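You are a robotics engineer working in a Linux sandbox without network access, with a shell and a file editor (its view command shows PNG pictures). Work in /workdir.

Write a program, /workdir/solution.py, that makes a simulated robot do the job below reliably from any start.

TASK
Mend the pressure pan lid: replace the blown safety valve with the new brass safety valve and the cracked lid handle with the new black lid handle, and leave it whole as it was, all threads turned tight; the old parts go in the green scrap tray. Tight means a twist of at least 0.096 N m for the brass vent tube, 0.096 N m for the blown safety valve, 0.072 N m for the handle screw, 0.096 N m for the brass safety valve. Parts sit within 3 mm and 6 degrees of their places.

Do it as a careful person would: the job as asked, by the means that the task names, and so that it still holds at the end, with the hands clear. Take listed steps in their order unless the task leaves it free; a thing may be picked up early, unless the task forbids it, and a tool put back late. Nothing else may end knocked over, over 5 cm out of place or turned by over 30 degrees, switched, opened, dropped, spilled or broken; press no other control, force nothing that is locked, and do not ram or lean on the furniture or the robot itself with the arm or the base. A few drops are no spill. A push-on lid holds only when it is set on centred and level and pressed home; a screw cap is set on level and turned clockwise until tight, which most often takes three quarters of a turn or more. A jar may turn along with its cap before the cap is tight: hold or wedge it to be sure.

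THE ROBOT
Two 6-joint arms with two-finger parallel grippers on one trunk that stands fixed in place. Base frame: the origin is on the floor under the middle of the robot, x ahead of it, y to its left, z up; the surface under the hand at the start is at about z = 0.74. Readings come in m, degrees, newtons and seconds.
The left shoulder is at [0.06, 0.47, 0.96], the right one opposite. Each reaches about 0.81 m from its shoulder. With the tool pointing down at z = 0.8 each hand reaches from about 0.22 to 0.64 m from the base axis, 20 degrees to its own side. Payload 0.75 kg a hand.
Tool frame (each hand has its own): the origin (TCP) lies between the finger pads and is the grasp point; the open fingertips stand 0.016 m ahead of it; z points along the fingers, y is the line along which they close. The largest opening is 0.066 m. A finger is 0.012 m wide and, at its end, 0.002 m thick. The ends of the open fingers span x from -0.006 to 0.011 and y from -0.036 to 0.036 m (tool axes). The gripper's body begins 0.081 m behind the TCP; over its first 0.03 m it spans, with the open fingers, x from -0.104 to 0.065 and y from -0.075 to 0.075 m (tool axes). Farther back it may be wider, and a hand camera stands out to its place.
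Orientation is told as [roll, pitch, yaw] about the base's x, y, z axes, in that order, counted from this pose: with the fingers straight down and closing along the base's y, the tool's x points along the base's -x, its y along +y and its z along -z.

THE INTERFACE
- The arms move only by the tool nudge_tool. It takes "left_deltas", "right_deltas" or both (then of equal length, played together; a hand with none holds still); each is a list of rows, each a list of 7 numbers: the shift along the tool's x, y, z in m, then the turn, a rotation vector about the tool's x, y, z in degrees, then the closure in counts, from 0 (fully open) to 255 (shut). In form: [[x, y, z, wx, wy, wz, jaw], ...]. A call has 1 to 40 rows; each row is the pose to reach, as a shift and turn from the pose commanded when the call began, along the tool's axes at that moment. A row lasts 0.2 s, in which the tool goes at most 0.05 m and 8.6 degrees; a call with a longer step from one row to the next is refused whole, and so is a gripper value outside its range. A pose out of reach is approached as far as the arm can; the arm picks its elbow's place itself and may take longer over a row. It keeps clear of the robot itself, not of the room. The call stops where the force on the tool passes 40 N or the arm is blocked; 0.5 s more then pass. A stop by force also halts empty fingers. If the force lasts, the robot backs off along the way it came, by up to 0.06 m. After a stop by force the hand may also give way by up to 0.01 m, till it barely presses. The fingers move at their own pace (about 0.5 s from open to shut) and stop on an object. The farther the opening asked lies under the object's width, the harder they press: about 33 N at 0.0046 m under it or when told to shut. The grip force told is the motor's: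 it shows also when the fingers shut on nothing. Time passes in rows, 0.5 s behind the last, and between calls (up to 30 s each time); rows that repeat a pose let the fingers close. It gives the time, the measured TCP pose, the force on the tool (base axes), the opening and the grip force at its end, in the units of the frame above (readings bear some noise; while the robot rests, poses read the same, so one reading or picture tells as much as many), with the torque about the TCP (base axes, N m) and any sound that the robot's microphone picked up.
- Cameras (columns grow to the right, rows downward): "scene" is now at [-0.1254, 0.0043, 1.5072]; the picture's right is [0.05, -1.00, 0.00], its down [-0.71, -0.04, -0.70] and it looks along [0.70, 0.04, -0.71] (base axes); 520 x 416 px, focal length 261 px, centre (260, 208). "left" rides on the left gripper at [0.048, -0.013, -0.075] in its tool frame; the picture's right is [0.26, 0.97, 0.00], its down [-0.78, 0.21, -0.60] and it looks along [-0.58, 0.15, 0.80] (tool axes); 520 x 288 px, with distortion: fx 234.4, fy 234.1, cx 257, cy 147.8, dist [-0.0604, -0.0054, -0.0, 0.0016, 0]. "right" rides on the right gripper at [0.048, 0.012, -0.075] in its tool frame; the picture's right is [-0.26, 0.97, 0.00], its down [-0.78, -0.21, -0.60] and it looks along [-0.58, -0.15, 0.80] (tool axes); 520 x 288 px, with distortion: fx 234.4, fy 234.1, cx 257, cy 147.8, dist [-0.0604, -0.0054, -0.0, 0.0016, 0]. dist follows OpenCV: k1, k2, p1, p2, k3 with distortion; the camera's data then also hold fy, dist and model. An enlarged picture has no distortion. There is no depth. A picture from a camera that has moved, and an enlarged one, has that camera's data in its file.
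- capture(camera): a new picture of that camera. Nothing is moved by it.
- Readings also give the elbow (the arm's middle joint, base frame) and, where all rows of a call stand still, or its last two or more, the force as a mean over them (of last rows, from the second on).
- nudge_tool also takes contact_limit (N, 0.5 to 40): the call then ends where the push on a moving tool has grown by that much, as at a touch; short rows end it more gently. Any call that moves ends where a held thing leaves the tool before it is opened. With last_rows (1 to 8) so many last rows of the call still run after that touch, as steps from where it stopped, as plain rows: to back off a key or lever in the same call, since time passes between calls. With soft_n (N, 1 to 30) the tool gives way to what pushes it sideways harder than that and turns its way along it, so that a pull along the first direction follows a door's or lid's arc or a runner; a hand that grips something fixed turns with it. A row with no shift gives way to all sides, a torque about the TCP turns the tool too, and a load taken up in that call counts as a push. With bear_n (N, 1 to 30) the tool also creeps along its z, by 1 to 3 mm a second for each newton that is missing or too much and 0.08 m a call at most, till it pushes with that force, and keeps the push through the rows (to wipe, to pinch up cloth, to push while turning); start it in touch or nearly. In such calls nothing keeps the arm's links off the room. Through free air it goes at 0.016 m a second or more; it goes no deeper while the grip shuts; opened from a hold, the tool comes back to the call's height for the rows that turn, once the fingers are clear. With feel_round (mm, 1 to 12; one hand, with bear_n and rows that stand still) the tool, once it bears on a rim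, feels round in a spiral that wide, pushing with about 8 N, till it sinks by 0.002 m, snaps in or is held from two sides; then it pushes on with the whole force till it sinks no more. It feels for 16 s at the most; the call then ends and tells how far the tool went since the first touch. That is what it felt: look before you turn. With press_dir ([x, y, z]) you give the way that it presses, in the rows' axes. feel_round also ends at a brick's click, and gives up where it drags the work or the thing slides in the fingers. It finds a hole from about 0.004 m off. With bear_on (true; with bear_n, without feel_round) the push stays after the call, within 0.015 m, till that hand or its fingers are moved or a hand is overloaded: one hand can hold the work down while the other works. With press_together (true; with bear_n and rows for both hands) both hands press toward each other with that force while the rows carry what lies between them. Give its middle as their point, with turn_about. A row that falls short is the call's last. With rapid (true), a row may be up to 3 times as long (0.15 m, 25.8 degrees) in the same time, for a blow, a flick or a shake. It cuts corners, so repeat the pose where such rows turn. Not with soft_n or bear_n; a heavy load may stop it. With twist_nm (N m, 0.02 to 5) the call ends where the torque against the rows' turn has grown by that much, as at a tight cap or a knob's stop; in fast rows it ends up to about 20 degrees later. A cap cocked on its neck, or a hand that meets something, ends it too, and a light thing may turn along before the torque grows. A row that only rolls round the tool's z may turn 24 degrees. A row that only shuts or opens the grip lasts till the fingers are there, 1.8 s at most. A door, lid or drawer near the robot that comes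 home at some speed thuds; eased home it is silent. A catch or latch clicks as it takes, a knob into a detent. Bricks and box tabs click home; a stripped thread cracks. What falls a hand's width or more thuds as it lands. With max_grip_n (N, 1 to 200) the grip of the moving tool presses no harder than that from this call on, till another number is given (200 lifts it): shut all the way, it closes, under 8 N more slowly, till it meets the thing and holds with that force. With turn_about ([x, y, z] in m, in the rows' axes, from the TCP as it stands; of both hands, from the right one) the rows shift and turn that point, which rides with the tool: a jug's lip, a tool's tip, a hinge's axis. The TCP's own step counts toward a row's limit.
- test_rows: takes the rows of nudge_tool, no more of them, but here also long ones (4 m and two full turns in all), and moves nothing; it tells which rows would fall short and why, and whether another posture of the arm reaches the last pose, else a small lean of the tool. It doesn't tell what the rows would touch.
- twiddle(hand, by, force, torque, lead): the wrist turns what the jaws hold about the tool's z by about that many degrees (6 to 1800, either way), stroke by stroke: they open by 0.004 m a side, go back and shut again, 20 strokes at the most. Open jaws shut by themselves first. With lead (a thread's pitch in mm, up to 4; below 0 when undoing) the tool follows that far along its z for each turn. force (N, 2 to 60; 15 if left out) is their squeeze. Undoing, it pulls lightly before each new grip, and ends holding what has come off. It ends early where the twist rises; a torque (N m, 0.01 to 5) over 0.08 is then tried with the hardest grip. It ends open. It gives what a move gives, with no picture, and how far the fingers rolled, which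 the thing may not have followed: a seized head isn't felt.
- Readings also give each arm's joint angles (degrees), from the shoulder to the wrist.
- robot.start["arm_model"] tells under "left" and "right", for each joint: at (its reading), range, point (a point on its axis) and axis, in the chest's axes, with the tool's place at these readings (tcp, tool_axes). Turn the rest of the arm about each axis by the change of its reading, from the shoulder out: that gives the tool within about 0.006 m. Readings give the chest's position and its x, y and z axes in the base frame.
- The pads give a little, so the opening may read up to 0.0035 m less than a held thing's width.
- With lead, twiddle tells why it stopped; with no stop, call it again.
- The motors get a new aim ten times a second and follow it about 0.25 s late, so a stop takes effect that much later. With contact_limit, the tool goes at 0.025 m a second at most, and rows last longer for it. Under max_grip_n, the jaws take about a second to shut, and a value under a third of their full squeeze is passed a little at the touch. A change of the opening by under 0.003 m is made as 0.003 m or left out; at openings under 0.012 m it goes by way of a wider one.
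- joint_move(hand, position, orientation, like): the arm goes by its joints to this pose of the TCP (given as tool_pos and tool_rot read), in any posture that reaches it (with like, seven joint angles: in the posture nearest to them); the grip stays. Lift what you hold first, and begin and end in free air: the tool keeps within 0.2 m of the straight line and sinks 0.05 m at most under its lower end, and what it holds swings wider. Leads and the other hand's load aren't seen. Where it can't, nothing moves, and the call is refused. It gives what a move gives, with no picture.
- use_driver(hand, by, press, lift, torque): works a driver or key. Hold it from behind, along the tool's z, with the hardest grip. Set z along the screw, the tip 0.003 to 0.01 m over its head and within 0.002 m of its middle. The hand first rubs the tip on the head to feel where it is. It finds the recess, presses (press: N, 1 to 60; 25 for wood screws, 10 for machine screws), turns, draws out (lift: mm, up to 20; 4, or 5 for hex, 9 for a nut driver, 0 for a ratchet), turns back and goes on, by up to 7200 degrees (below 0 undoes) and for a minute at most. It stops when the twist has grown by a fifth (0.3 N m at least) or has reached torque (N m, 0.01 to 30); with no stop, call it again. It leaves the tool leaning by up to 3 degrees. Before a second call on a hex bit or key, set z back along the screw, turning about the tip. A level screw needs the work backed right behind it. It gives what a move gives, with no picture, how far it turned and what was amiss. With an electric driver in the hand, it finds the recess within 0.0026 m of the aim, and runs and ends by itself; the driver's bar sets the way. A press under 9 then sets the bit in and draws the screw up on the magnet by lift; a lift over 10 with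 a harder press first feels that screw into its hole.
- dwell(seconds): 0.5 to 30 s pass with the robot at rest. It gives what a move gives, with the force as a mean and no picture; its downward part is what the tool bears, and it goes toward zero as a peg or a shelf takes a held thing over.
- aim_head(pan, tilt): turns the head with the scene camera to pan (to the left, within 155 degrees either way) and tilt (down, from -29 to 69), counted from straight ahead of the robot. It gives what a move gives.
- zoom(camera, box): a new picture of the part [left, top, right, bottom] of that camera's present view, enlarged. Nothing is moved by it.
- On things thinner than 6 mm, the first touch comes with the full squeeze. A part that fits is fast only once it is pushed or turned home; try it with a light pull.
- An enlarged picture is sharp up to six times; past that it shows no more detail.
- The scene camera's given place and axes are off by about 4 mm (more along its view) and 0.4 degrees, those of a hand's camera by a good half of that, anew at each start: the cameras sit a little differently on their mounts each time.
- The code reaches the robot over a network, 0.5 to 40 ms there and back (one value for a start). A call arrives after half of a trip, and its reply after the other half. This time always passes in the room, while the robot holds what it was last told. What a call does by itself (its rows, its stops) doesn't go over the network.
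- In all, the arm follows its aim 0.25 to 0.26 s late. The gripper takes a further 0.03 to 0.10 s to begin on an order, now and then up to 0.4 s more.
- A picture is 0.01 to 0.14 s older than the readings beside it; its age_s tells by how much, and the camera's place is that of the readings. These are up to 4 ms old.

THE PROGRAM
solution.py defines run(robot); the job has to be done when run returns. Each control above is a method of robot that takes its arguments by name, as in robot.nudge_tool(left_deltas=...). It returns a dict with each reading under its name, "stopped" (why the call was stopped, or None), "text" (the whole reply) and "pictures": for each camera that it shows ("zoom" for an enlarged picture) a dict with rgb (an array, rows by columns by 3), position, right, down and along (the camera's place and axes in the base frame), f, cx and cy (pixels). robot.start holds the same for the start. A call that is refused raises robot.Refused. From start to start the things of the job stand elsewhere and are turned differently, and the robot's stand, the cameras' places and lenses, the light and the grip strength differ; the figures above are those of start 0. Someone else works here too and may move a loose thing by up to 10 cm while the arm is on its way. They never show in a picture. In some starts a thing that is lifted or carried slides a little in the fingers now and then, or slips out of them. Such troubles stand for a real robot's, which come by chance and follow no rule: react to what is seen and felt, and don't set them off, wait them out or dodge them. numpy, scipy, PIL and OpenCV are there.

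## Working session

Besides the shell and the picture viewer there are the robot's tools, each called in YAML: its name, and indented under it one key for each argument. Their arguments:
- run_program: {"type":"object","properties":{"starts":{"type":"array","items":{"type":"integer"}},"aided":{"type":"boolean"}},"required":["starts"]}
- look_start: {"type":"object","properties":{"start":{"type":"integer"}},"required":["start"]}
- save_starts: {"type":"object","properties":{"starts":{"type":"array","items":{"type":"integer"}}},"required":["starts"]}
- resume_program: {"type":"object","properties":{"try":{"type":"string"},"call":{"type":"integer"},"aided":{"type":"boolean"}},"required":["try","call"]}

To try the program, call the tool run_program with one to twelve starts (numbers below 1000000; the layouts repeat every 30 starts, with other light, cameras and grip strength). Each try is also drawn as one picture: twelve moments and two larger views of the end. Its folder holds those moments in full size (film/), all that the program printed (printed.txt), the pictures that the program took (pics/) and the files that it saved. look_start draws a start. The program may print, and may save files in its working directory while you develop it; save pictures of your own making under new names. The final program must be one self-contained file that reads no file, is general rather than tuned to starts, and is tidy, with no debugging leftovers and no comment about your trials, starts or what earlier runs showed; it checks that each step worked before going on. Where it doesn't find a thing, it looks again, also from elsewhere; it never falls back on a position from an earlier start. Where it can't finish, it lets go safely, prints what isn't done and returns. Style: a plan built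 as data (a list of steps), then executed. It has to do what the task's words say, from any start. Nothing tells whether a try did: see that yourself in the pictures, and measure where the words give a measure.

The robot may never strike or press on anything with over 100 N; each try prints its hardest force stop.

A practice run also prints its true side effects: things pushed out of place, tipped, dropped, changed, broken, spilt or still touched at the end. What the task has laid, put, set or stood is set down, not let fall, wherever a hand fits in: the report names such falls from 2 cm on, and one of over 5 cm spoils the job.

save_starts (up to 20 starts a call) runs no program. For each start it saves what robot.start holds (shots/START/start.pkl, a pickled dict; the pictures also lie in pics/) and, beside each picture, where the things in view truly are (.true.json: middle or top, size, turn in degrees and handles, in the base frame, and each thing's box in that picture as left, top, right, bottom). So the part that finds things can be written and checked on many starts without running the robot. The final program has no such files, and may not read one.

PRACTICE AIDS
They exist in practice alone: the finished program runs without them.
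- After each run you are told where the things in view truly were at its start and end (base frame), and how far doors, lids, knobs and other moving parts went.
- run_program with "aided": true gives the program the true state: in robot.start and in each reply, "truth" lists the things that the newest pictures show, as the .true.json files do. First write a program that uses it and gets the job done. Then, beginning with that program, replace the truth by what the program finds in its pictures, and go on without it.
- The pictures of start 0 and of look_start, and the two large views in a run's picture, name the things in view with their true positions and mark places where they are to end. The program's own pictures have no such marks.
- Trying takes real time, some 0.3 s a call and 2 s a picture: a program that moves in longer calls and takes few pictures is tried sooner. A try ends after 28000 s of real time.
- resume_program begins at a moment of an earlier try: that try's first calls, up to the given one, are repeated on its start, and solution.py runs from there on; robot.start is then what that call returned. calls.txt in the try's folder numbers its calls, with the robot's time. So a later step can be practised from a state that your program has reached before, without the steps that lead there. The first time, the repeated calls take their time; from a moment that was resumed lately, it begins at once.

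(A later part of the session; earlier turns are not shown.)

```bash
cd /workdir && cat src/50_things.py src/60_bench.py
```

```text
# ---------------------------------------------------------------- what is known of the things

Grip = namedtuple("Grip", "tool width cost")
Thread = namedtuple("Thread", "pitch length period width opening leeway press")
Post = namedtuple("Post", "seat tool half rest")


def grips(pinches, pads):
    """All ways to hold a thing, each as the tool's pose in the thing's frame. A pinch is a point, the line
    to close along, the width there and a cost; a pad is where that point lies on the fingers, and a cost."""
    for point, line, width, cost in pinches:
        for y in (unit(line), -unit(line)):
            for angle in np.arange(0, 360, 7.5):
                x = turn(y * angle) @ unit(np.cross(y, UP + (1e-6, 0, 0)))
                rot = np.array([x, y, np.cross(x, y)]).T
                for across, deep, extra in pads:
                    tool = pose(np.array(point) * MM - rot @ (TIP + (across * MM, 0, -deep * MM)), rot)
                    yield Grip(tool, width * MM, cost + extra)


def round_about(point, angles, width, cost=0.0):
    return [(point, turn((0, 0, angle))[:, 0], width, cost) for angle in angles]


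class Kind:
    """One sort of thing: where to look at it (`focus`, in pictures so high), the point that goes first into
    its seat (`foot`), how to hold it, and which of its sides can lie down."""

    def __init__(self, model, focus, spans, foot=(0, 0, 0), pinches=(), pads=(), downs=(), thread=None):
        self.model, self.spans, self.thread = model, spans, thread
        self.focus, self.foot = np.array(focus) * MM, np.array(foot) * MM
        self.grips = list(grips(pinches, pads))
        self.spins = range(0, 360, thread.period or 30) if thread else [0]
        corners = np.vstack([part.points for part in model])
        self.size = np.ptp(corners, axis=0).max()
        self.points = samples(model, self.size / 16)
        faces, self.middle = ConvexHull(corners).equations[:, :3], (corners.min(0) + corners.max(0)) / 2

        def lying(tilt):
            return shift(*-carry(tilt, self.middle)[:2], -carry(tilt, corners)[:, 2].min()) @ tilt

        self.rests = [lying(pose(rot=align(faces[(faces @ unit(down)).argmax()], -UP))) for down in downs]
        self.leans = [lying(pose(rot=turn((0, tilt, 0))) @ spin(angle)) for tilt in (22, 45, 65, 90, 115, 135, 158)
                      for angle in range(0, thread.period or 1, 30)] if thread else self.rests

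    def turned(self, postures):
        """Postures in all the headings, some degrees apart, in which they look different."""
        def period(posture):
            return self.thread.period or 1 if self.thread and abs(posture[2, 2]) > 0.99 else 360
        return [spin(heading) @ posture for posture in postures for heading in range(0, period(posture), 15 if self.size < 0.1 else 5)]


X, Y = np.eye(3)[:2]
SCREWS = Kind(SCREW, (0, 0, -4), (0.10, 0.036), (0, 0, -18), round_about((0, 0, 1.5), range(0, 180, 30), 9.0),
              [(2.8, 4, 0), (5, 3.5, 0.8), (2.8, 2.2, 0.8), (5, 2, 1.4)], [(1, 0, -0.1), UP],
              Thread(0.8 * MM, 4.8 * MM, None, 9 * MM, 0.013, 1.2 * MM, 6))
VALVES = Kind(VALVE, (0, 0, 3), (0.10, 0.04), (0, 0, -7),
              round_about((0, 0, 5.5), (30, 90, 150), 17.9) + round_about((0, 0, 5.5), (0, 60, 120), 20.7, 2.0),
              [(2, 6, 0), (4, 4, 0.4), (5, 2.5, 1.0)], [-UP, (0.866, 0.5, 0), UP], Thread(1.3 * MM, 4.0 * MM, 60, 18 * MM, 0.028, 1.6 * MM, 14))
GUARDS = Kind(GUARD, (105, 0, 54), (0.11, 0.055), (98, 0, 50),
              [((122, 0, 63), Y, 33.6, 0), ((100, 0, 51), Y, 26, 3), ((88, 0, 51), UP, 2, 3), ((122, 0, 64), X, 2, 3)],
              [(2.5, 6, 0), (4, 3, 1)], [-UP, X, Y, -Y, (-0.41, 0, 0.91)])
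HANDLES = Kind(HANDLE, (112, 0, 48), (0.2, 0.075), (98, 0, 36),
               [((x, 0, z), line, width, cost) for x, z, cost in ((112, 44, 0), (140, 41, 0.3), (175, 41, 0.5))
                for line, width in ((Y, 30), (UP, 16))], [(3, 5.5, 0), (4, 3, 1)], [(-0.2, 0, -1), Y, -Y, UP])
LIDS = Kind(LID, (85, 0, 45), (0.2, 0.06), pinches=[((95, 0, 40), Y, 30, 0)], pads=[(3, 10, 0), (3, 3, 1)])
TRAYS = Kind(TRAY, (-50, 0, 19), (0.2, 0.06))
SCRAPS = Kind(SCRAP, (0, 0, 15), (0.3,))
DRIVERS = Kind(DRIVER, (-50, 0, 15), (0.2,))


def work_pose(x, z, lean=0.0):
    return shift(x * MM, 0, z * MM) @ pose(rot=turn((0, -lean, 0)) @ DOWNWARD) @ shift(0, 0, -TIP[2])


INNER = Post(shift(86 * MM, 0, 52 * MM), work_pose(87.2, 52.4), 19, 0)
OUTER = Post(shift(110 * MM, 0, 52 * MM), work_pose(110.2, 53.6, 8), 19, 4)
VENT = Post(shift(46 * MM, 0, 36.4 * MM), work_pose(47, 39.3), 30, 0)


class Thing:
    """A thing and its `seat` on its `holder`: a tray, the lid, an arm or, without one, the table."""

    def __init__(self, name, kind, holder=None, seat=None, post=None, seen=True):
        self.name, self.kind, self.holder, self.seat, self.post = name, kind, holder, seat, post
        self.seen, self.lost, self.score = seen, False, 0.0
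        self.viewer, self.stray, self.slots, self.hints = None, None, None, []
        self.wound = self.full if post and holder else 0.0

    @property
    def full(self):
        """The degrees that take a screw or valve from the start of its thread to its seat; `wound` counts them."""
        return 360 * self.kind.thread.length / self.kind.thread.pitch

    @property
    def rise(self):
        return self.seat[2, 3] - self.post.seat[2, 3]

    @property
    def place(self):
        return self.seat if self.holder is None else self.holder.place @ self.seat

    @property
    def focus(self):
        return carry(self.place, self.kind.focus)

    def put(self, holder, place):
        self.holder, self.seat = holder, place if holder is None else inv(holder.place) @ place


class Spot:
    """Where a thing is to go: any of some seats on a holder, `depth` deep in a hole. A hole wants an upright hand."""

    def __init__(self, holder, seats, depth=0.0):
        self.holder, self.seats, self.depth = holder, seats, depth
        self.fuss = 2.2 if depth else 1.0

    def place(self, seat):
        return seat if self.holder is None else self.holder.place @ seat


class Lost(Trouble):
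    """A thing is not where it was thought to be."""

    def __init__(self, thing):
        super().__init__(f"the {thing.name} is not where it was")
        thing.lost, thing.hints = True, [(thing.holder, thing.seat)]


# ---------------------------------------------------------------- the bench: seeing it and moving over it

STILL, NUDGED, UNSURE, WAY_OFF = (0.7 * MM, 0.4), (2 * MM, 2.0), (9 * MM, 4.0), (22 * MM, 6.0)
IN_HAND = [((1.2 * MM, 0.3 * MM, 1.2 * MM), (1.5, 3, 2)), ((4 * MM, 0.5 * MM, 4 * MM), (4, 14, 8)),
           ((9 * MM, 1 * MM, 9 * MM), (6, 32, 10))]
BY_ITS_HEAD = [((2 * MM, 0.5 * MM, 2 * MM), (8, 8, 1)), IN_HAND[-1]]
PLAY = {HANDLES: ((0.4 * MM, 0.4 * MM, 0.03 * MM), (0.03, 0.03, 1.5)), GUARDS: ((MM, MM, 0.03 * MM), (0.03, 0.03, 3.0))}
LYING_FLAT = [((1.2 * MM, 1.2 * MM, 0.03 * MM), (0.03, 0.03, 2.5))]
AT_REST = [((1.5 * MM, 1.5 * MM, 0.6 * MM), (2, 2, 3)), ((8 * MM, 8 * MM, 1.5 * MM), (5, 5, 14))]


class Bench:
    """The two arms and what they know of the things on the table."""

    def __init__(self, robot):
        self.link = Link(robot)
        self.left, self.right = self.arms = Arm(self.link, "left"), Arm(self.link, "right")
        self.lid, self.tray, self.scrap = self.bases = (
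            Thing("lid", LIDS), Thing("repair tray", TRAYS), Thing("scrap tray", SCRAPS))
        things = [*self.bases,
                  Thing("cracked handle", HANDLES, self.lid, np.eye(4)),
                  Thing("guard", GUARDS, self.lid, np.eye(4)),
                  Thing("inner screw", SCREWS, self.lid, INNER.seat, INNER),
                  Thing("outer screw", SCREWS, self.lid, OUTER.seat, OUTER),
                  Thing("blown valve", VALVES, self.lid, VENT.seat, VENT, seen=False),
                  Thing("new handle", HANDLES, self.tray, shift(-144.4 * MM, 65.9 * MM, 4 * MM)),
                  Thing("screwdriver", DRIVERS, self.tray, shift(0, -62.5 * MM, 4 * MM), seen=False),
                  Thing("new valve", VALVES, post=VENT)]
        self.things = {thing.name: thing for thing in things}
        self.edges = None

    def other(self, arm):
        return self.right if arm is self.left else self.left

    def nearest_arm(self, point, rather=None):
        return min(self.arms, key=lambda arm: arm.distance(point) - 0.12 * (arm is (rather or self.left)))

    def known(self, *without):
        """The things whose place is known, but for the given ones and what rides on those."""
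        def sure(thing):
            return not isinstance(thing, Thing) or (
                thing.seat is not None and not thing.lost and thing not in without and sure(thing.holder))
        return [thing for thing in self.things.values() if sure(thing)]

    def held(self, arm):
        return next((thing for thing in self.known() if thing.holder is arm), None)

    def solids(self, *without):
        return [part.moved(thing.place) for thing in self.known(*without) if thing.holder not in self.arms
                for part in thing.kind.model if part.blocks]

    def hiders(self, arm, point, *without):
        """What may stand between an arm's camera and a point."""
        return [arm.in_view()] + [(thing.kind.model, thing.place, (0.7 if thing.seen else 2) * MM) for thing in self.known()
                                  if thing not in without and np.linalg.norm(thing.focus - point) < 0.1 + thing.kind.size]

    def whole(self, base, without=None):
        """The parts that have been seen to ride on a tray or the lid, and the model of it with them."""
        riders = [thing for thing in self.things.values()
                  if thing.holder is base and thing.seen and not thing.lost and thing is not without]
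        return riders, base.kind.model + [part for thing in riders for part in moved(thing.kind.model, thing.seat)]

    # ------------------------------------------------------------ the hand cameras

    def sight(self, arm, views, base, point, without=None):
        """Correct the place of a tray or the lid, and the arm's joint offsets. Tells whether it was there."""
        things = self.whole(base, without)[0]
        loose = [thing for thing in things if base is self.lid and not thing.post]
        model = base.kind.model + [part for thing in things if thing not in loose for part in moved(thing.kind.model, thing.seat)]
        riders = [Rider(thing.kind.model, thing.seat, np.eye(4) if self.misfit(thing) < 3.5 * MM else thing.seat,
                        doubts(*PLAY[thing.kind]), thing.kind.foot) for thing in loose]
        strays = [base.stray, UNSURE] if base.viewer is arm else [UNSURE, WAY_OFF]
        seen = arm.sight(views, model, base.place, carry(inv(base.place), point), strays,
                         self.hiders(arm, point, base, *things), riders)
        if seen.score >= FAIR:
            base.seat, base.viewer, base.stray = seen.place, arm, STILL
            for thing, seat in zip(loose, seen.seats):
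                thing.seat = seat
        return seen.score >= FAIR or seen.count < 30

    def misfit(self, part, seat=np.eye(4)):
        """How far the screw holes of the handle or the guard lie from where they are at a seat on the lid."""
        holes = [INNER.seat[:3, 3], OUTER.seat[:3, 3]]
        off = carry(part.seat, holes) - carry(seat, holes)
        return np.linalg.norm(off[:, :2], axis=1).max() if part.holder is self.lid and off[:, 2].max() < 2.6 * MM else np.inf

    def refit(self, arm, views, thing, slacks):
        """Correct the place of a part. `slacks` say how far it may have shifted and turned: along the tool's
        axes if it is held, else along the table's. Tells whether it was there."""
        axes = thing.place[:3, :3].T @ (arm.place[:3, :3] if thing.holder is arm else np.eye(3))
        seen, _ = find_any(views, thing.kind.model, thing.place, [doubts(*slack, axes) for slack in slacks],
                           thing.kind.focus, self.hiders(arm, thing.focus, thing))
        if seen.score >= FAIR:
            thing.put(thing.holder, seen.place)
            thing.seen, thing.viewer, thing.score = True, arm, seen.score
            self.ground(arm, thing)
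        return seen.score >= FAIR

    def ground(self, arm, thing):
        """A part on the bare table that seems to float or to be sunk in tells how far the arm's shoulder sags."""
        hold, sag = inv(arm.place) @ thing.place, TABLE - carry(thing.place, thing.kind.points)[:, 2].min()
        if thing.holder is None and abs(sag) < 9 * MM:
            arm.offsets[1] += sag / arm.slopes(carry(hold, thing.kind.middle))[2, 1]
            thing.put(None, arm.place @ hold)

    def examine(self, arm, thing, point=None, slacks=AT_REST):
        """Look at a thing from where the hand is, and at what it lies on."""
        point = thing.focus if point is None else point
        views = arm.views(point, *thing.kind.spans)
        base = thing if thing in self.bases else thing.holder
        if base in self.bases and not self.sight(arm, views, base, point, None if base is thing else thing):
            raise Lost(base)
        if base is None and thing.viewer is not arm:
            slacks = slacks[1:]
        if base is not thing and not self.refit(arm, views[::-1] if base and thing.seen else views, thing, slacks):
            raise Lost(thing)
        return views

    def vantage(self, arm, point, height, side=0.0):
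        """A pose from which the hand's camera has a clear view of a point."""
        way = point - arm.chain.points[0]
        facing = pose(point, turn((0, 0, np.degrees(np.arctan2(way[1], way[0])))))
        poses = [facing @ pose(rot=turn((0, -lean, 0))) @ spin(side) @ pose(rot=DOWNWARD) @ shift(0, 0, -height - TIP[2])
                 for lean in (0, 12, 24, 36)]
        strains = [arm.strain(tool) + 0.5 * k for k, tool in enumerate(poses)]
        return poses[int(np.argmin(strains))]

    def visit(self, arm, thing):
        if thing.holder is None and thing not in self.bases and arm.learnt_at is None:
            self.visit(arm, min(self.bases, key=lambda base: arm.distance(base.focus)))
        self.travel(arm, self.vantage(arm, thing.focus, 0.06 if arm.learnt_at is not None else 0.09), 0.06)
        self.examine(arm, thing)

    # ------------------------------------------------------------ moving

    def outline(self, arm, opening=None):
        """Points of the hand and of what it holds, in the tool's frame."""
        thing = self.held(arm)
        if thing:
            return np.vstack([hand_points(arm.opening), carry(thing.seat, thing.kind.points)])
        return np.vstack([hand_points(arm.opening), hand_points(opening or arm.opening)])

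    def travel(self, arm, goal, opening=None):
        """Go up, across and down again, no higher than it takes to clear everything."""
        if self.other(arm).distance(self.other(arm).place[:3, 3]) > 0.3 and not self.parking:
            self.park(self.other(arm))
        end = arm.posture(goal)
        if end is None:
            raise Trouble(f"a place is out of the {arm.side} arm's reach")
        start, points, solids = arm.place, self.outline(arm, opening), self.solids()
        shares = np.linspace(0, 1, 2 + int(max(gap(start, goal)[0] / 0.02, np.abs(end - arm.joints).max() / 6)))
        path = [arm.chain.forward(arm.joints + arm.offsets + share * (end - arm.joints)) for share in shares]
        margin, level = (14 if self.held(arm) else 22) * MM, min(start[2, 3], goal[2, 3])
        for share, tool in zip(shares, path):
            tool[2, 3] = max(level, start[2, 3] + share * (goal[2, 3] - start[2, 3]))
            while clearance(solids, carry(tool, points), margin) < margin:
                level = tool[2, 3] = tool[2, 3] + 4 * MM
        for tool in path:
            tool[2, 3] = max(tool[2, 3], level)
        if level > start[2, 3] + 3 * MM:
            arm.move(path[0], pace=0.012)
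        arm.move(*path[1:], opening=opening)
        if level > goal[2, 3] + 3 * MM:
            arm.move(goal, pace=0.012)

    parking = False

    def park(self, arm):
        """Take an arm out of the way and out of the head camera's view."""
        goal = pose(arm.chain.points[0] * (1, 1.17, 0) + (0.22, 0, 1.08), DOWNWARD)
        if gap(arm.place, goal)[0] > 0.04:
            self.parking = True
            try:
                if arm.height() < TABLE + 0.12:
                    arm.move(shift(0, 0, 0.05) @ arm.place, pace=0.012)
                self.travel(arm, goal)
            finally:
                self.parking = False

    # ------------------------------------------------------------ finding room

    def room(self, points, solids):
        """How far points lie, seen from above, from what stands higher than they do."""
        out = np.ones(len(points))
        for solid in solids:
            if solid.points[:, 2].max() > points[0, 2]:
                hull = ConvexHull(solid.points[:, :2]).equations
                out = np.minimum(out, (points[:, :2] @ hull[:, :2].T + hull[:, 2]).max(1))
        return out

    def brink(self, points):
        """How far points lie from the table's edge."""
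        return -(points[:, :2] @ self.edges[:, :2].T + self.edges[:, 2]).max(1)

    def free_seats(self, thing, holder, rest, arms, headings=range(0, 360, 45), margin=0.04, places=1):
        """For each heading the best free seats on a tray's floor or the table, the best first."""
        if holder:
            half, frame = holder.kind.model[0].points.max(0) - 0.025, holder.place @ shift(0, 0, 4 * MM)
        else:
            half, frame = (0.22, 0.6), shift(0.42, 0.15, TABLE)
        grid = np.array([(x, y, 0) for x in np.arange(-half[0], half[0], 0.015) for y in np.arange(-half[1], half[1], 0.015)])
        middles, solids = carry(frame, grid), self.solids(thing)
        effort = np.linalg.norm(middles - thing.focus, axis=1) / 0.3
        for arm in arms:
            effort += (np.maximum(np.abs(arm.distance(middles) - 0.4) - 0.09, 0) / 0.05) ** 2
        options = []
        for heading in headings:
            shadow = carry(spin(heading) @ rest, thing.kind.points) * (1, 1, 0)
            shadow = shadow[np.unique((shadow / 0.018).round(), axis=0, return_index=True)[1]] + 5 * MM * UP
            points = carry(frame, (grid[:, None] + shadow).reshape(-1, 3))
            room = self.room(points, solids).reshape(len(grid), -1).min(1)
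            brink = self.brink(points).reshape(len(grid), -1).min(1) if holder is None else 1.0
            cost = effort + 20 * np.maximum(1 - room / margin, 0) ** 2 + 100 * (room < 0.004) + (np.maximum(0.045 - brink, 0) / 0.005) ** 2
            for _ in range(places):
                seat = frame @ flat(*grid[cost.argmin()], heading) @ rest
                options.append((cost.min(), inv(holder.place) @ seat if holder else seat))
                cost[np.linalg.norm(grid - grid[cost.argmin()], axis=1) < 0.13] = np.inf
        options.sort(key=lambda option: option[0])
        return [seat for cost, seat in options if cost < options[0][0] + (2 if holder else 12)]
```

```bash
cd /workdir && cat src/65_find.py src/90_plan.py exp/dev.py exp/watch.py exp/opt.py
```

```text
# ---------------------------------------------------------------- finding things

Trial = namedtuple("Trial", "score place tilt")
HEAD_POSES = ((10, 52), (32, 47), (-18, 56))
FLAT_ON_TABLE = doubts((10 * MM, 10 * MM, 5 * MM), (0.3, 0.3, 4))


class Finder(Bench):
    """Finds the trays and the lid with the head camera, and loose parts with any camera."""

    def overview(self, pan, tilt):
        for arm in self.arms:
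            self.park(arm)
        self.link.call("aim_head", pan=pan, tilt=tilt)
        return View(self.link.picture("scene"))

    def locate(self, base):
        """Find a tray or the lid: roughly in the whole picture, then in enlarged ones."""
        about, fits = np.array([0.0, 0.0, 0.02]), []
        base.lost = True
        for head in HEAD_POSES:
            wide, model = self.overview(*head), self.whole(base)[1]
            top, guesses = wide.from_above(np.array([0.48, 0.12, TABLE]) + about, 0.75, 3 * MM), []
            for y in (-0.22, 0.12, 0.46):
                trials = [flat(0.48, y, TABLE, yaw) for yaw in range(0, 180 if base is self.scrap else 360, 5)]
                guesses += seek(top, model, trials, 0.2, about, grain=6 * MM, keep=2, level=True)
            others = [other for other in self.known() if other in self.bases]
            for _, place in sorted(guesses, key=lambda guess: -guess[0]):
                if all(gap(place, other.place)[0] > 0.1 for other in others):
                    view = View(self.link.enlarged("scene", wide, carry(place, base.kind.middle), 0.36))
                    fits.append(find([view], model, place, FLAT_ON_TABLE, about, []))
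                    if fits[-1].score > 0.65:
                        break
            best = max(fits, key=score_of, default=Fit(None))
            if best.score > (FAIR if head == HEAD_POSES[-1] else GOOD):
                base.seat, base.lost, base.viewer = flat(*best.place[:2, 3], TABLE, yaw_of(best.place)), False, None
                return
        raise Trouble(f"the {base.name} is nowhere to be seen")

    def map_table(self):
        """Find the table's near and left edge: the first long straight ones beyond the things. Behind them and
        to their right, only a little more room is counted on."""
        view = self.overview(*HEAD_POSES[0])
        corners = np.vstack([carry(base.place, base.kind.points) for base in self.bases]) * (1, 1, 0) + TABLE * UP
        low, high = corners.min(0), corners.max(0)
        edges = [(1, 0, -high[0] - 0.03), (0, -1, low[1] - 0.1)]
        for bearing, corner, span in ((180, low, low[1] - high[1]), (90, (low[0], high[1], TABLE), low[0] - high[0] - 0.25)):
            normals = np.array([turn((0, 0, bearing + angle))[:, 0] for angle in np.arange(-5, 5.1, 0.5)])
            starts = corner + np.arange(-0.03, 0.25, 0.003)[:, None] * turn((0, 0, bearing))[:, 0]
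            lines = (np.cross(UP, normals)[:, None] * np.linspace(0, span, 50)[:, None]).reshape(-1, 3)
            tone = tone_of(view.read(view.smooth, view.project(starts[:, None] + lines))).reshape(len(starts), len(normals), -1, 3)
            contrast = np.quantile(np.abs(tone[2:] - tone[:-2]).mean(3), 0.15, axis=2)
            first = np.append(np.flatnonzero(contrast.max(1) > 0.08), 12)[0]
            step, angle = np.unravel_index(contrast[:first + 4].argmax(), contrast.shape)
            edges.append((*normals[angle, :2], -normals[angle] @ starts[step + 1]))
        self.edges = np.array(edges)

    def guesses(self, view, thing, postures, middle, half):
        """Where round a point of the table a picture shows something like a part, as scores and points."""
        kind = thing.kind
        grain = np.clip(kind.size / 24, MM, 5 * MM)
        top = view.from_above(middle + 0.01 * UP, half + kind.size, grain / 1.02)
        trials = [pose(middle + 2 * MM * UP) @ place for place in kind.turned(postures)]
        found = seek(top, kind.model, trials, half, kind.middle, grain=grain, keep=5, level=True, apart=kind.size / 2)
        guesses = []
        for score, place in found:
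            point = self.landing(view.eye, carry(place, kind.middle))
            place = pose(point - carry(place, kind.middle)) @ place
            seen = fit([view], kind.model, place, doubts(3 * MM, 12), kind.middle, start=2 * grain)
            guesses.append((score + seen.score, point))
        return guesses

    def landing(self, eye, point):
        """Where on a line of sight a thing lies that would have its middle at `point` on the bare table."""
        ray, height = (eye - point) / (eye - point)[2], point[2] - TABLE - 2 * MM
        feet = point - height * UP + ray * np.arange(0, 0.055, 0.002)[:, None]
        inside = np.min([solid.depth(feet) for solid in self.solids()], axis=0) < 0
        return feet[np.append(inside, False).argmin()] + height * UP

    def scans(self, thing, last):
        """Batches of guesses from the head camera and the hand cameras: first round a place, then everywhere."""
        kind = thing.kind
        half, postures = (0.1, [kind.rests, kind.leans]) if kind.thread else (0.1 + kind.size / 4, [kind.rests])
        grid = [last * (1, 1, 0) + (2 * half * x, 2 * half * y, TABLE) for x, y in product((-2, -1, 0, 1, 2), range(-5, 6))]
        grid = sorted((p for p in grid if self.brink(p[None])[0] > -0.8 * half), key=lambda p: np.linalg.norm(p - last))
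        near = [p for p in grid if np.linalg.norm(p - last) < 3.1 * half]
        for head, tiles, swept in zip(HEAD_POSES, (near, grid), (near, grid[len(near):])):
            wide = self.overview(*head)
            views = [View(self.link.enlarged("scene", wide, tile, 2.2 * half + kind.size)) for tile in tiles]
            for some in postures:
                yield [guess for view, tile in zip(views, tiles) for guess in self.guesses(view, thing, some, tile, half)]
            for tile in swept:
                arm = self.nearest_arm(tile)
                tool = self.vantage(arm, tile - 0.06 * unit((tile - arm.chain.points[0]) * (1, 1, 0)), 0.2)
                if arm.strain(tool) < np.inf:
                    self.travel(arm, tool, 0.066)
                    yield self.guesses(arm.views(tile, 2.4 * half)[0], thing, sum(postures, []), tile, half)

    def identify(self, thing, point):
        """Look from two sides whether a part lies at a point, and how. That it rests is likelier than that it leans."""
        arm, kind = self.nearest_arm(point), thing.kind
        grain, trials = np.clip(kind.size / 40, 0.5 * MM, 3 * MM), None
        if arm.learnt_at is None:
            self.visit(arm, min(self.bases, key=lambda base: arm.distance(base.focus)))
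        for side, least in ((0, 0.58), (70, 0.66)):
            tool, base = self.vantage(arm, point, 0.06 + kind.size / 3, side), self.under(point)
            if arm.strain(tool) == np.inf:
                return False
            self.travel(arm, tool, 0.06)
            if base:
                self.sight(arm, arm.views(point, 0.2), base, point)
            views, others = arm.views(point, kind.size + (0.025 if trials else 0.05)), self.hiders(arm, point, thing)

            def weigh(method, place, tilt, before=None):
                doubt = doubts(3 * MM if before else 6 * MM, (tilt, tilt, 8), place[:3, :3].T)
                seen = method(views, kind.model, place, doubt, kind.middle, others)
                score = seen.score + (0.06 if tilt < 5 else 0.0)
                return Trial(score if before is None else 0.4 * before + 0.6 * score, seen.place, tilt)

            if trials:
                trials = [weigh(find, trial.place, trial.tilt, trial.score) for trial in trials]
            else:
                trials = []
                for postures, tilt in ((kind.rests, 2.5), (kind.leans, 9.0)):
                    places = [pose(point - carry(place, kind.middle)) @ place for place in kind.turned(postures)]
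                    starts = seek(views[0], kind.model, places, 0.024, kind.middle, others, grain, keep=7)
                    trials += sorted((weigh(fit, place, tilt) for _, place in starts), key=score_of)[-3:]
            best = max(trials, key=score_of, default=None)
            if not best or best.score < least or self.twin_at(thing, carry(best.place, kind.middle)):
                return False
            point = carry(best.place, kind.middle)
        thing.put(self.under(point), best.place)
        thing.lost, thing.seen, thing.viewer = False, True, arm
        self.ground(arm, thing)
        return True

    def under(self, point):
        """The tray or lid that a point lies over, or None."""
        for base in self.known():
            local = carry(inv(base.place), point)
            if base in self.bases and base.kind.model[0].depth(np.array([[*local[:2], 5 * MM]]))[0] < 0:
                return base
        return None

    def twin_at(self, thing, point):
        """Whether another part of the same kind is known to lie at a point."""
        return any(other.kind is thing.kind and np.linalg.norm(carry(other.place, thing.kind.middle) - point) < 0.01
                   for other in self.known(thing))

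    def search(self, thing):
        """Find a part: first at the seats where it was or was to go, then anywhere."""
        last, tried = self.tray.focus if thing.seat is None else thing.focus, []
        for holder, seat in [hint for hint in thing.hints if gap(Spot(hint[0], []).place(hint[1]), thing.place)[0] < 0.05]:
            thing.holder, thing.seat, thing.lost = holder, seat, False
            with suppress(Lost):
                self.visit(self.nearest_arm(thing.focus), thing)
            if not thing.lost and (thing.score > 0.6 or holder and holder.lost):
                return
        thing.lost, thing.hints, pool = True, [], []
        for count, guesses in enumerate(self.scans(thing, last)):
            pool = sorted(pool + guesses, key=lambda guess: 0.6 * np.linalg.norm(guess[1] - last) - guess[0])
            for _ in range(3):
                pool = [(score, point) for score, point in pool if self.brink(point[None])[0] > -0.01
                        and not self.twin_at(thing, point) and all(np.linalg.norm(point - other) > 0.015 for other in tried)]
                point = next((point for score, point in pool if score > max(0.92 - 0.08 * count, 0.68)), None)
                if point is not None:
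                    tried.append(point)
                    if self.identify(thing, point):
                        return
        raise Trouble(f"the {thing.name} is nowhere to be seen")


# ---------------------------------------------------------------- the plan

Step = namedtuple("Step", "text skill part details", defaults=(None, ()))
PLAN = [
    Step("find the things", Job.survey),
    Step("pull the lid within reach", Job.pull_in),
    Step("undo the outer screw", Job.undo, "outer screw"),
    Step("undo the inner screw", Job.undo, "inner screw"),
    Step("stand the inner screw in the rack", Job.shelve, "inner screw"),
    Step("stand the outer screw in the rack", Job.shelve, "outer screw"),
    Step("lay the guard in the repair tray", Job.store, "guard", ("left", "repair tray")),
    Step("lay the cracked handle in the scrap tray", Job.store, "cracked handle", ("right", "scrap tray")),
    Step("undo the blown valve", Job.undo, "blown valve"),
    Step("put the blown valve in the scrap tray", Job.store, "blown valve", ("right", "scrap tray")),
    Step("stand the new valve in its hole", Job.insert, "new valve"),
    Step("screw the new valve in", Job.run_down, "new valve"),
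    Step("tighten the new valve", Job.tighten, "new valve"),
    Step("put the new handle on", Job.mount, "new handle"),
    Step("put the guard on", Job.mount, "guard"),
    Step("stand the inner screw in its hole", Job.insert, "inner screw"),
    Step("stand the outer screw in its hole", Job.insert, "outer screw"),
    Step("screw the outer screw in", Job.run_down, "outer screw"),
    Step("screw the inner screw in", Job.run_down, "inner screw"),
    Step("tighten the inner screw", Job.tighten, "inner screw"),
    Step("tighten the outer screw", Job.tighten, "outer screw"),
    Step("slide the lid back", Job.put_back),
]
TRIES = 6


def execute(job, plan):
    """Work through the steps, each with several tries. Gives those that are left."""
    left, setbacks, shaken = list(plan), Counter(), False
    while left and setbacks[left[0].text] < TRIES:
        step = left[0]
        try:
            if shaken:
                job.recover()
            step.skill(job, *([job.things[step.part]] if step.part else []), *step.details)
            left, shaken = left[1:], False
        except (Trouble, job.link.robot.Refused) as trouble:
            print(f"Setback in '{step.text}': {trouble}")
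            setbacks[step.text] += 1
            shaken = True
    return left


def leave(job):
    """Let go of everything and take the hands away."""
    with suppress(Trouble, job.link.robot.Refused):
        job.empty_hands()
    for arm in job.arms:
        with suppress(Trouble, job.link.robot.Refused):
            job.park(arm)


def run(robot):
    job = Job(robot)
    left = execute(job, PLAN)
    leave(job)
    print("Not done: " + "; ".join(step.text for step in left) if left else "The lid is mended.")

# ======== dev only
import pickle,time as _time,traceback,base64,builtins
np.set_printoptions(precision=1,suppress=True,linewidth=200)
CALLS=[]; PICS={}; LOOKS=[]; STATES={}; TRUTH={}; BASE=[0]; JOB=[None]; T0=_time.time(); LOG=open('log.txt','w')
def N(): return BASE[0]+len(CALLS)
def P(*a): builtins.print('#%d'%N(),*a,file=LOG); LOG.flush()
def print(*a): builtins.print(*a); P('>>>',*a)
def tw(a,b,about=(0,0,0)): return twist_of(inv(a)@b,np.array(about,float))*[1e3,1e3,1e3,1,1,1]
def note(truth):
    for t in truth or []:
        if 'centre' in t and not(t['name']=='pressure pan lid' and t['centre'][2]>0.84):
            TRUTH.setdefault(t['name'],{})
    for name in {t['name'] for t in truth or [] if 'centre' in t}:
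        TRUTH[name]=(N(),[t for t in truth if t['name']==name and 'centre' in t])
TRUE_NAME={'lid':'pressure pan lid','repair tray':'repair tray','scrap tray':'green scrap tray','cracked handle':'cracked lid handle','guard':'steel hand guard','inner screw':'handle screw','outer screw':'handle screw','blown valve':'blown safety valve','new valve':'brass safety valve','new handle':'black lid handle','screwdriver':'cross screwdriver'}
def true_of(thing):
    n,ts=TRUTH.get(TRUE_NAME[thing.name]) or (0,[])
    if not ts or N()-n>4: return ''
    pts=carry(thing.place,np.vstack([p.points for p in thing.kind.model])); mid=(pts.min(0)+pts.max(0))/2
    t=min(ts,key=lambda t:np.linalg.norm(np.array(t['centre'])-mid))
    return 'TRUE %s y%d t%d'%(' '.join('%d'%round(x*1e3) for x in t['centre']),t['yaw'],t['tilt'])
_call=Link.call
def _spy(s,control,**k):
    try: r=_call(s,control,**k)
    except s.robot.Refused as e: P('REFUSED',control,e); raise
    CALLS.append(dict(control=control,args=k,reply={a:v for a,v in r.items() if a not in('pictures','text')}))
    note(r.get('truth'))
    if r.get('stopped'): P('STOPPED',r['stopped'])
    extra=[l for l in r.get('text','').split('\n') if any(w in l for w in('sound','heard','microph'))]
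    if extra: P('SOUND',extra)
    for c,p in r.get('pictures',{}).items():
        if control in('capture','zoom'):
            p['id']=N(); PICS[N()]=dict(p,rgb=cv2.imencode('.jpg',np.asarray(p['rgb']),[cv2.IMWRITE_JPEG_QUALITY,96,cv2.IMWRITE_JPEG_SAMPLING_FACTOR,cv2.IMWRITE_JPEG_SAMPLING_FACTOR_444])[1].tobytes(),cam=k['camera'])
    return r
Link.call=_spy
_vi=View.__init__
def _v(s,picture,camera=None): _vi(s,picture,camera); s.id=picture.get('id')
View.__init__=_v
def ref(x): return None if x is None else getattr(x,'side',None) or x.name
ARMF=('offsets','doubt','learnt_at','mount','jaw','aim','touching','calibrated')
def state(job):
    return pickle.dumps(dict(call=N(),now={k:v for k,v in job.link.now.items() if k not in('pictures','text','truth','arm_model')},
        arms=[{n:getattr(a,n) for n in ARMF} for a in job.arms],
        things={n:{k:(ref(v) if k in('holder','viewer') else [(ref(h),x) for h,x in v] if k=='hints' else v) for k,v in t.__dict__.items() if k not in('kind','post')} for n,t in job.things.items()},
        job={k:v for k,v in job.__dict__.items() if isinstance(v,(np.ndarray,float,int,str,tuple)) and k not in('arms','bases')}))
def restore(job,blob,now=False):
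    S=pickle.loads(blob); by=lambda n: None if n is None else job.things.get(n) or getattr(job,n)
    if now: job.link.now=S['now']
    for a,d in zip(job.arms,S['arms']): a.__dict__.update(d); a.read()
    for n,d in S['things'].items(): job.things[n].__dict__.update({k:(by(v) if k in('holder','viewer') else [(by(h),x) for h,x in v] if k=='hints' else v) for k,v in d.items()})
    job.__dict__.update(S['job']); return S
def begin_of(robot):
    st={k:v for k,v in robot.start.items() if k not in('pictures','text')}
    st['pictures']={c:dict(p,rgb=np.zeros_like(np.asarray(p['rgb']))[...,:1].astype(bool).astype(np.uint8)) for c,p in robot.start['pictures'].items()}
    for p in st['pictures'].values(): p['shape']=p.pop('rgb').shape[:2]
    return st
def with_pictures(st):
    return dict(st,pictures={c:dict(p,rgb=np.zeros((*p['shape'],3),np.uint8)) for c,p in st['pictures'].items()})
BEGIN={}
def dump():
    pickle.dump(dict(calls=CALLS,base=BASE[0],looks=LOOKS,states=STATES,begin=BEGIN),open('calls.pkl','wb')); pickle.dump(PICS,open('pics.pkl','wb'))
LAST=[None]
_fa=find_any
def find_any(*a):
    out=_fa(*a); LAST[0]=(out[0].score,out[0].count,out[1]); return out
_sight=Bench.sight
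def _s(s,arm,views,base,point,without=None):
    LOOKS.append(dict(n=N(),f='sight',state=state(s),arm=arm.side,views=[(v.id,v.camera) for v in views],thing=base.name,point=point,without=ref(without)))
    old=inv(arm.place)@base.place; about=carry(inv(base.place),point); t=_time.time()
    ok=_sight(s,arm,views,base,point,without); LOOKS[-1].update(after=state(s),score=LAST[0][0])
    P('  sight',arm.side[0],base.name,'%.2f n%d w%d'%LAST[0],tw(old,inv(arm.place)@base.place,about),'offs',arm.offsets,'at %d %d y%.1f'%(*(base.place[:2,3]*1e3).round(),yaw_of(base.place)),true_of(base),'%.1fs'%(_time.time()-t)); return ok
Bench.sight=_s
_refit=Bench.refit
def _r(s,arm,views,thing,slacks):
    LOOKS.append(dict(n=N(),f='refit',state=state(s),arm=arm.side,views=[(v.id,v.camera) for v in views],thing=thing.name,slacks=slacks))
    old=thing.place; ok=_refit(s,arm,views,thing,slacks); LOOKS[-1].update(after=state(s),score=LAST[0][0])
    fr=arm.place if thing.holder is arm else thing.holder.place if thing.holder else np.eye(4)
    P('  refit',arm.side[0],thing.name,'%.2f n%d w%d'%LAST[0],'moved',twist_of(inv(fr)@thing.place@inv(old)@fr,carry(inv(fr)@old,thing.kind.focus))*[1e3,1e3,1e3,1,1,1],'on',ref(thing.holder),thing.seat[:3,3]*1e3,'y%d t%d'%(yaw_of(thing.seat),angle_between(thing.place[:3,2],UP)),true_of(thing)); return ok
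Bench.refit=_r
def logged(cls,name,fmt):
    f=getattr(cls,name)
    def g(s,*a,**k):
        n=N(); out=f(s,*a,**k); P(*fmt(s,out,N()-n,*a,**k)); return out
    setattr(cls,name,g)
logged(Arm,'settle',lambda s,o,n,goal,point=TIP,**k:('    settle',n,s.miss(goal,point)*[1e3,1e3,1e3,1,1,1]))
logged(Arm,'line_up',lambda s,o,n,goal,point=TIP,**k:('    line_up',n,s.miss(goal,point)*[1e3,1e3,1e3,1,1,1]))
logged(Arm,'plumb',lambda s,o,n,level,point=TIP:('    plumb off %.1f'%((s.height(point)-level)*1e3),'F',s.force))
logged(Arm,'sink',lambda s,o,n,level,point=TIP,**k:('    sink',n,'left %.1f'%(o*1e3),'xyz',carry(s.place,point)*1e3,'F',s.force))
logged(Arm,'grip',lambda s,o,n,opening:('    grip',s.side[0],opening,'%.1f'%(o*1e3),s.link.now[s.side+'_grip_force']))
logged(Arm,'bear',lambda s,o,n,newtons=0:('    bear',newtons,'xyz',carry(s.place,TIP)*1e3,'F',s.force))
logged(Arm,'roll',lambda s,o,n,degrees,pace=23.5,**k:('    roll %.1f'%degrees,k,'q %.1f'%s.joints[5],'T %.3f'%s.torque,'op %.1f'%(s.opening*1e3)))
logged(Arm,'strokes',lambda s,o,n,starts,end:('    strokes',len(starts),'%.0f'%starts[0],end,'xyz',carry(s.place,TIP)*1e3,'F',s.force,'op %.1f T %.2f'%(s.opening*1e3,s.torque),'real',round(_time.time()-T0)))
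logged(Arm,'calibrate',lambda s,o,n:('calibrated',s.side,s.mount[:3,3]*1e3))
logged(Bench,'travel',lambda s,o,n,arm,goal,opening=None:('   travel',arm.side[0],n,'to',carry(goal,TIP)*1e3,'miss',arm.miss(goal,TIP)*[1e3,1e3,1e3,1,1,1]))
logged(Job,'wrench',lambda s,o,n,part,sign,**k:('  wrench',o[0],'along %.1f'%o[1],'wound %d'%part.wound))
logged(Job,'lid_follows',lambda s,o,n,*a:('  follows',o,[round(x,2) for x in FITS[-2:]]))
logged(Job,'engage',lambda s,o,n,part,sign:('  engage',n,'rise %.1f wound %d'%(part.rise*1e3,part.wound),'tip',carry(inv(s.lid.place)@s.left.place,TIP)*1e3-part.seat[:3,3]*[1e3,1e3,0]))
FITS=[]; _fit=fit
def fit(*a,**k):
    o=_fit(*a,**k); FITS.append(o.score); return o
def lean(T): return round(angle_between(T[:3,2],-UP))
_seize=Hands.seize
def _sz(s,arm,thing,c):
    T=thing.place@c.grip.tool; P(' TAKE',arm.side,thing.name,'cost %.1f'%c.cost,'lean',lean(T),'open',round(c.opening*1e3),'tip',carry(c.grip.tool,TIP)*1e3,'q',arm.posture(T).round()); _seize(s,arm,thing,c)
Hands.seize=_sz
_put=Hands.put
def _pt(s,arm,thing,spot,c):
    T=spot.place(c.seat)@inv(thing.seat); P(' PUT',arm.side,thing.name,ref(spot.holder),c.seat[:3,3]*1e3,round(yaw_of(c.seat)),'cost %.1f'%c.cost,'lean',lean(T),'open',round(c.opening*1e3),'q',arm.posture(T).round()); _put(s,arm,thing,spot,c)
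Hands.put=_pt
class Halt(Exception): pass
STOP_AT=[None]; MAX_SETBACKS=[99]; DEADLINE=[1e9]
def traced(i,step):
    def skill(job,*a):
        if i==STOP_AT[0] or _time.time()-T0>DEADLINE[0]: raise Halt()
        STATES.setdefault(i,state(job)); P('STEP',i,step.text,'t',job.link.now['t'],'real',round(_time.time()-T0))
        try: step.skill(job,*a)
        except Trouble:
            STATES['t%d'%N()]=state(job); MAX_SETBACKS[0]-=1; dump()
            if MAX_SETBACKS[0]<0: P(traceback.format_exc(limit=-3)); raise Halt()
            raise
    return step._replace(skill=skill)
SAVED=None; FIRST=[0]
def run(robot):
    if SAVED: 
        robot.start.update({k:v for k,v in with_pictures(SAVED['begin']).items() if k in('arm_model','chest position','chest axes','pictures')})
    BEGIN.update(SAVED['begin'] if SAVED else begin_of(robot)); note(robot.start.get('truth'))
    job=JOB[0]=Job(robot)
    if SAVED: BASE[0]=restore(job,SAVED['state'])['call']
    try:
        extra(job)
        left=execute(job,[traced(i,s) for i,s in enumerate(PLAN)][FIRST[0]:])
        for arm in job.arms: job.park(arm)
        print('left:',[s.text for s in left][:1],'real',round(_time.time()-T0))
    except Halt: print('halted; real',round(_time.time()-T0))
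    except Exception: P(traceback.format_exc()); print('CRASH',traceback.format_exc()[-200:])
    finally: STATES['end']=state(job); dump()
def extra(job): pass

# ---- finder logging and drop tests
_locate=Finder.locate
def _lc(s,b):
    FITS.clear(); _locate(s,b); P('located',b.name,b.seat[:3,3]*1e3,'y%.1f'%yaw_of(b.seat),np.round(np.array(FITS)*100),true_of(b))
Finder.locate=_lc
logged(Finder,'map_table',lambda s,o,n:('edges',(s.edges*1e3).round().tolist()))
logged(Finder,'guesses',lambda s,o,n,view,thing,postures,middle,half:('  guesses',view.id,middle[:2]*1e3,' '.join('%.2f@%d,%d'%(a,*(p[:2]*1e3)) for a,p in sorted(o,key=lambda g:-g[0])[:3])))
_ident=Finder.identify
def _id(s,t,point):
    LOOKS.append(dict(n=N(),f='identify',state=state(s),thing=t.name,point=point)); FITS.clear(); ok=_ident(s,t,point)
    P(' identify',t.name,point*1e3,ok,np.round(np.array(FITS[-22:])*100),*((carry(t.place,t.kind.middle)*1e3,'t%d'%angle_between(t.place[:3,2],UP),ref(t.holder),true_of(t)) if ok else ())); return ok
Finder.identify=_id
_search=Finder.search
def _se(s,t):
    P('SEARCH',t.name,[ (np.round(np.array(v['centre'])*1e3).tolist(),v['tilt']) for v in TRUTH.get(TRUE_NAME[t.name],(0,[]))[1]]); _search(s,t); P('FOUND',t.name,ref(t.holder))
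Finder.search=_se
DROPS={}
def which():
    if 'small whistle weight' not in TRUTH or not DROPS: return None
    c=np.array(TRUTH['small whistle weight'][1][0]['centre'][:2])
    return next((v for k,v in DROPS.items() if np.linalg.norm(c-k)<0.004),None)
DROP=[None]
_put2=Hands.put
def _pd(s,arm,thing,spot,c):
    if DROP[0] and DROP[0][0]==thing.name:
        _,base,at=DROP[0]; DROP[0]=None; where=carry(s.things[base].place,np.array(at)*MM)
        s.travel(arm,pose(where-thing.focus)@arm.place); P('DROP TEST',thing.name); arm.grip(arm.opening+0.02); arm.grip(0.0)
    _put2(s,arm,thing,spot,c)
Hands.put=_pd
def extra(job): DROP[0]=which()
STOP_AT[0]=None; MAX_SETBACKS[0]=9; DEADLINE[0]=7500
DROPS.update({(0.489, 0.092): ('inner screw', 'lid', (0, 130, 50)), (0.454, 0.114): ('guard', 'repair tray', (40, -20, 60)), (0.426, 0.061): ('new valve', 'lid', (50, 40, 75))})
```

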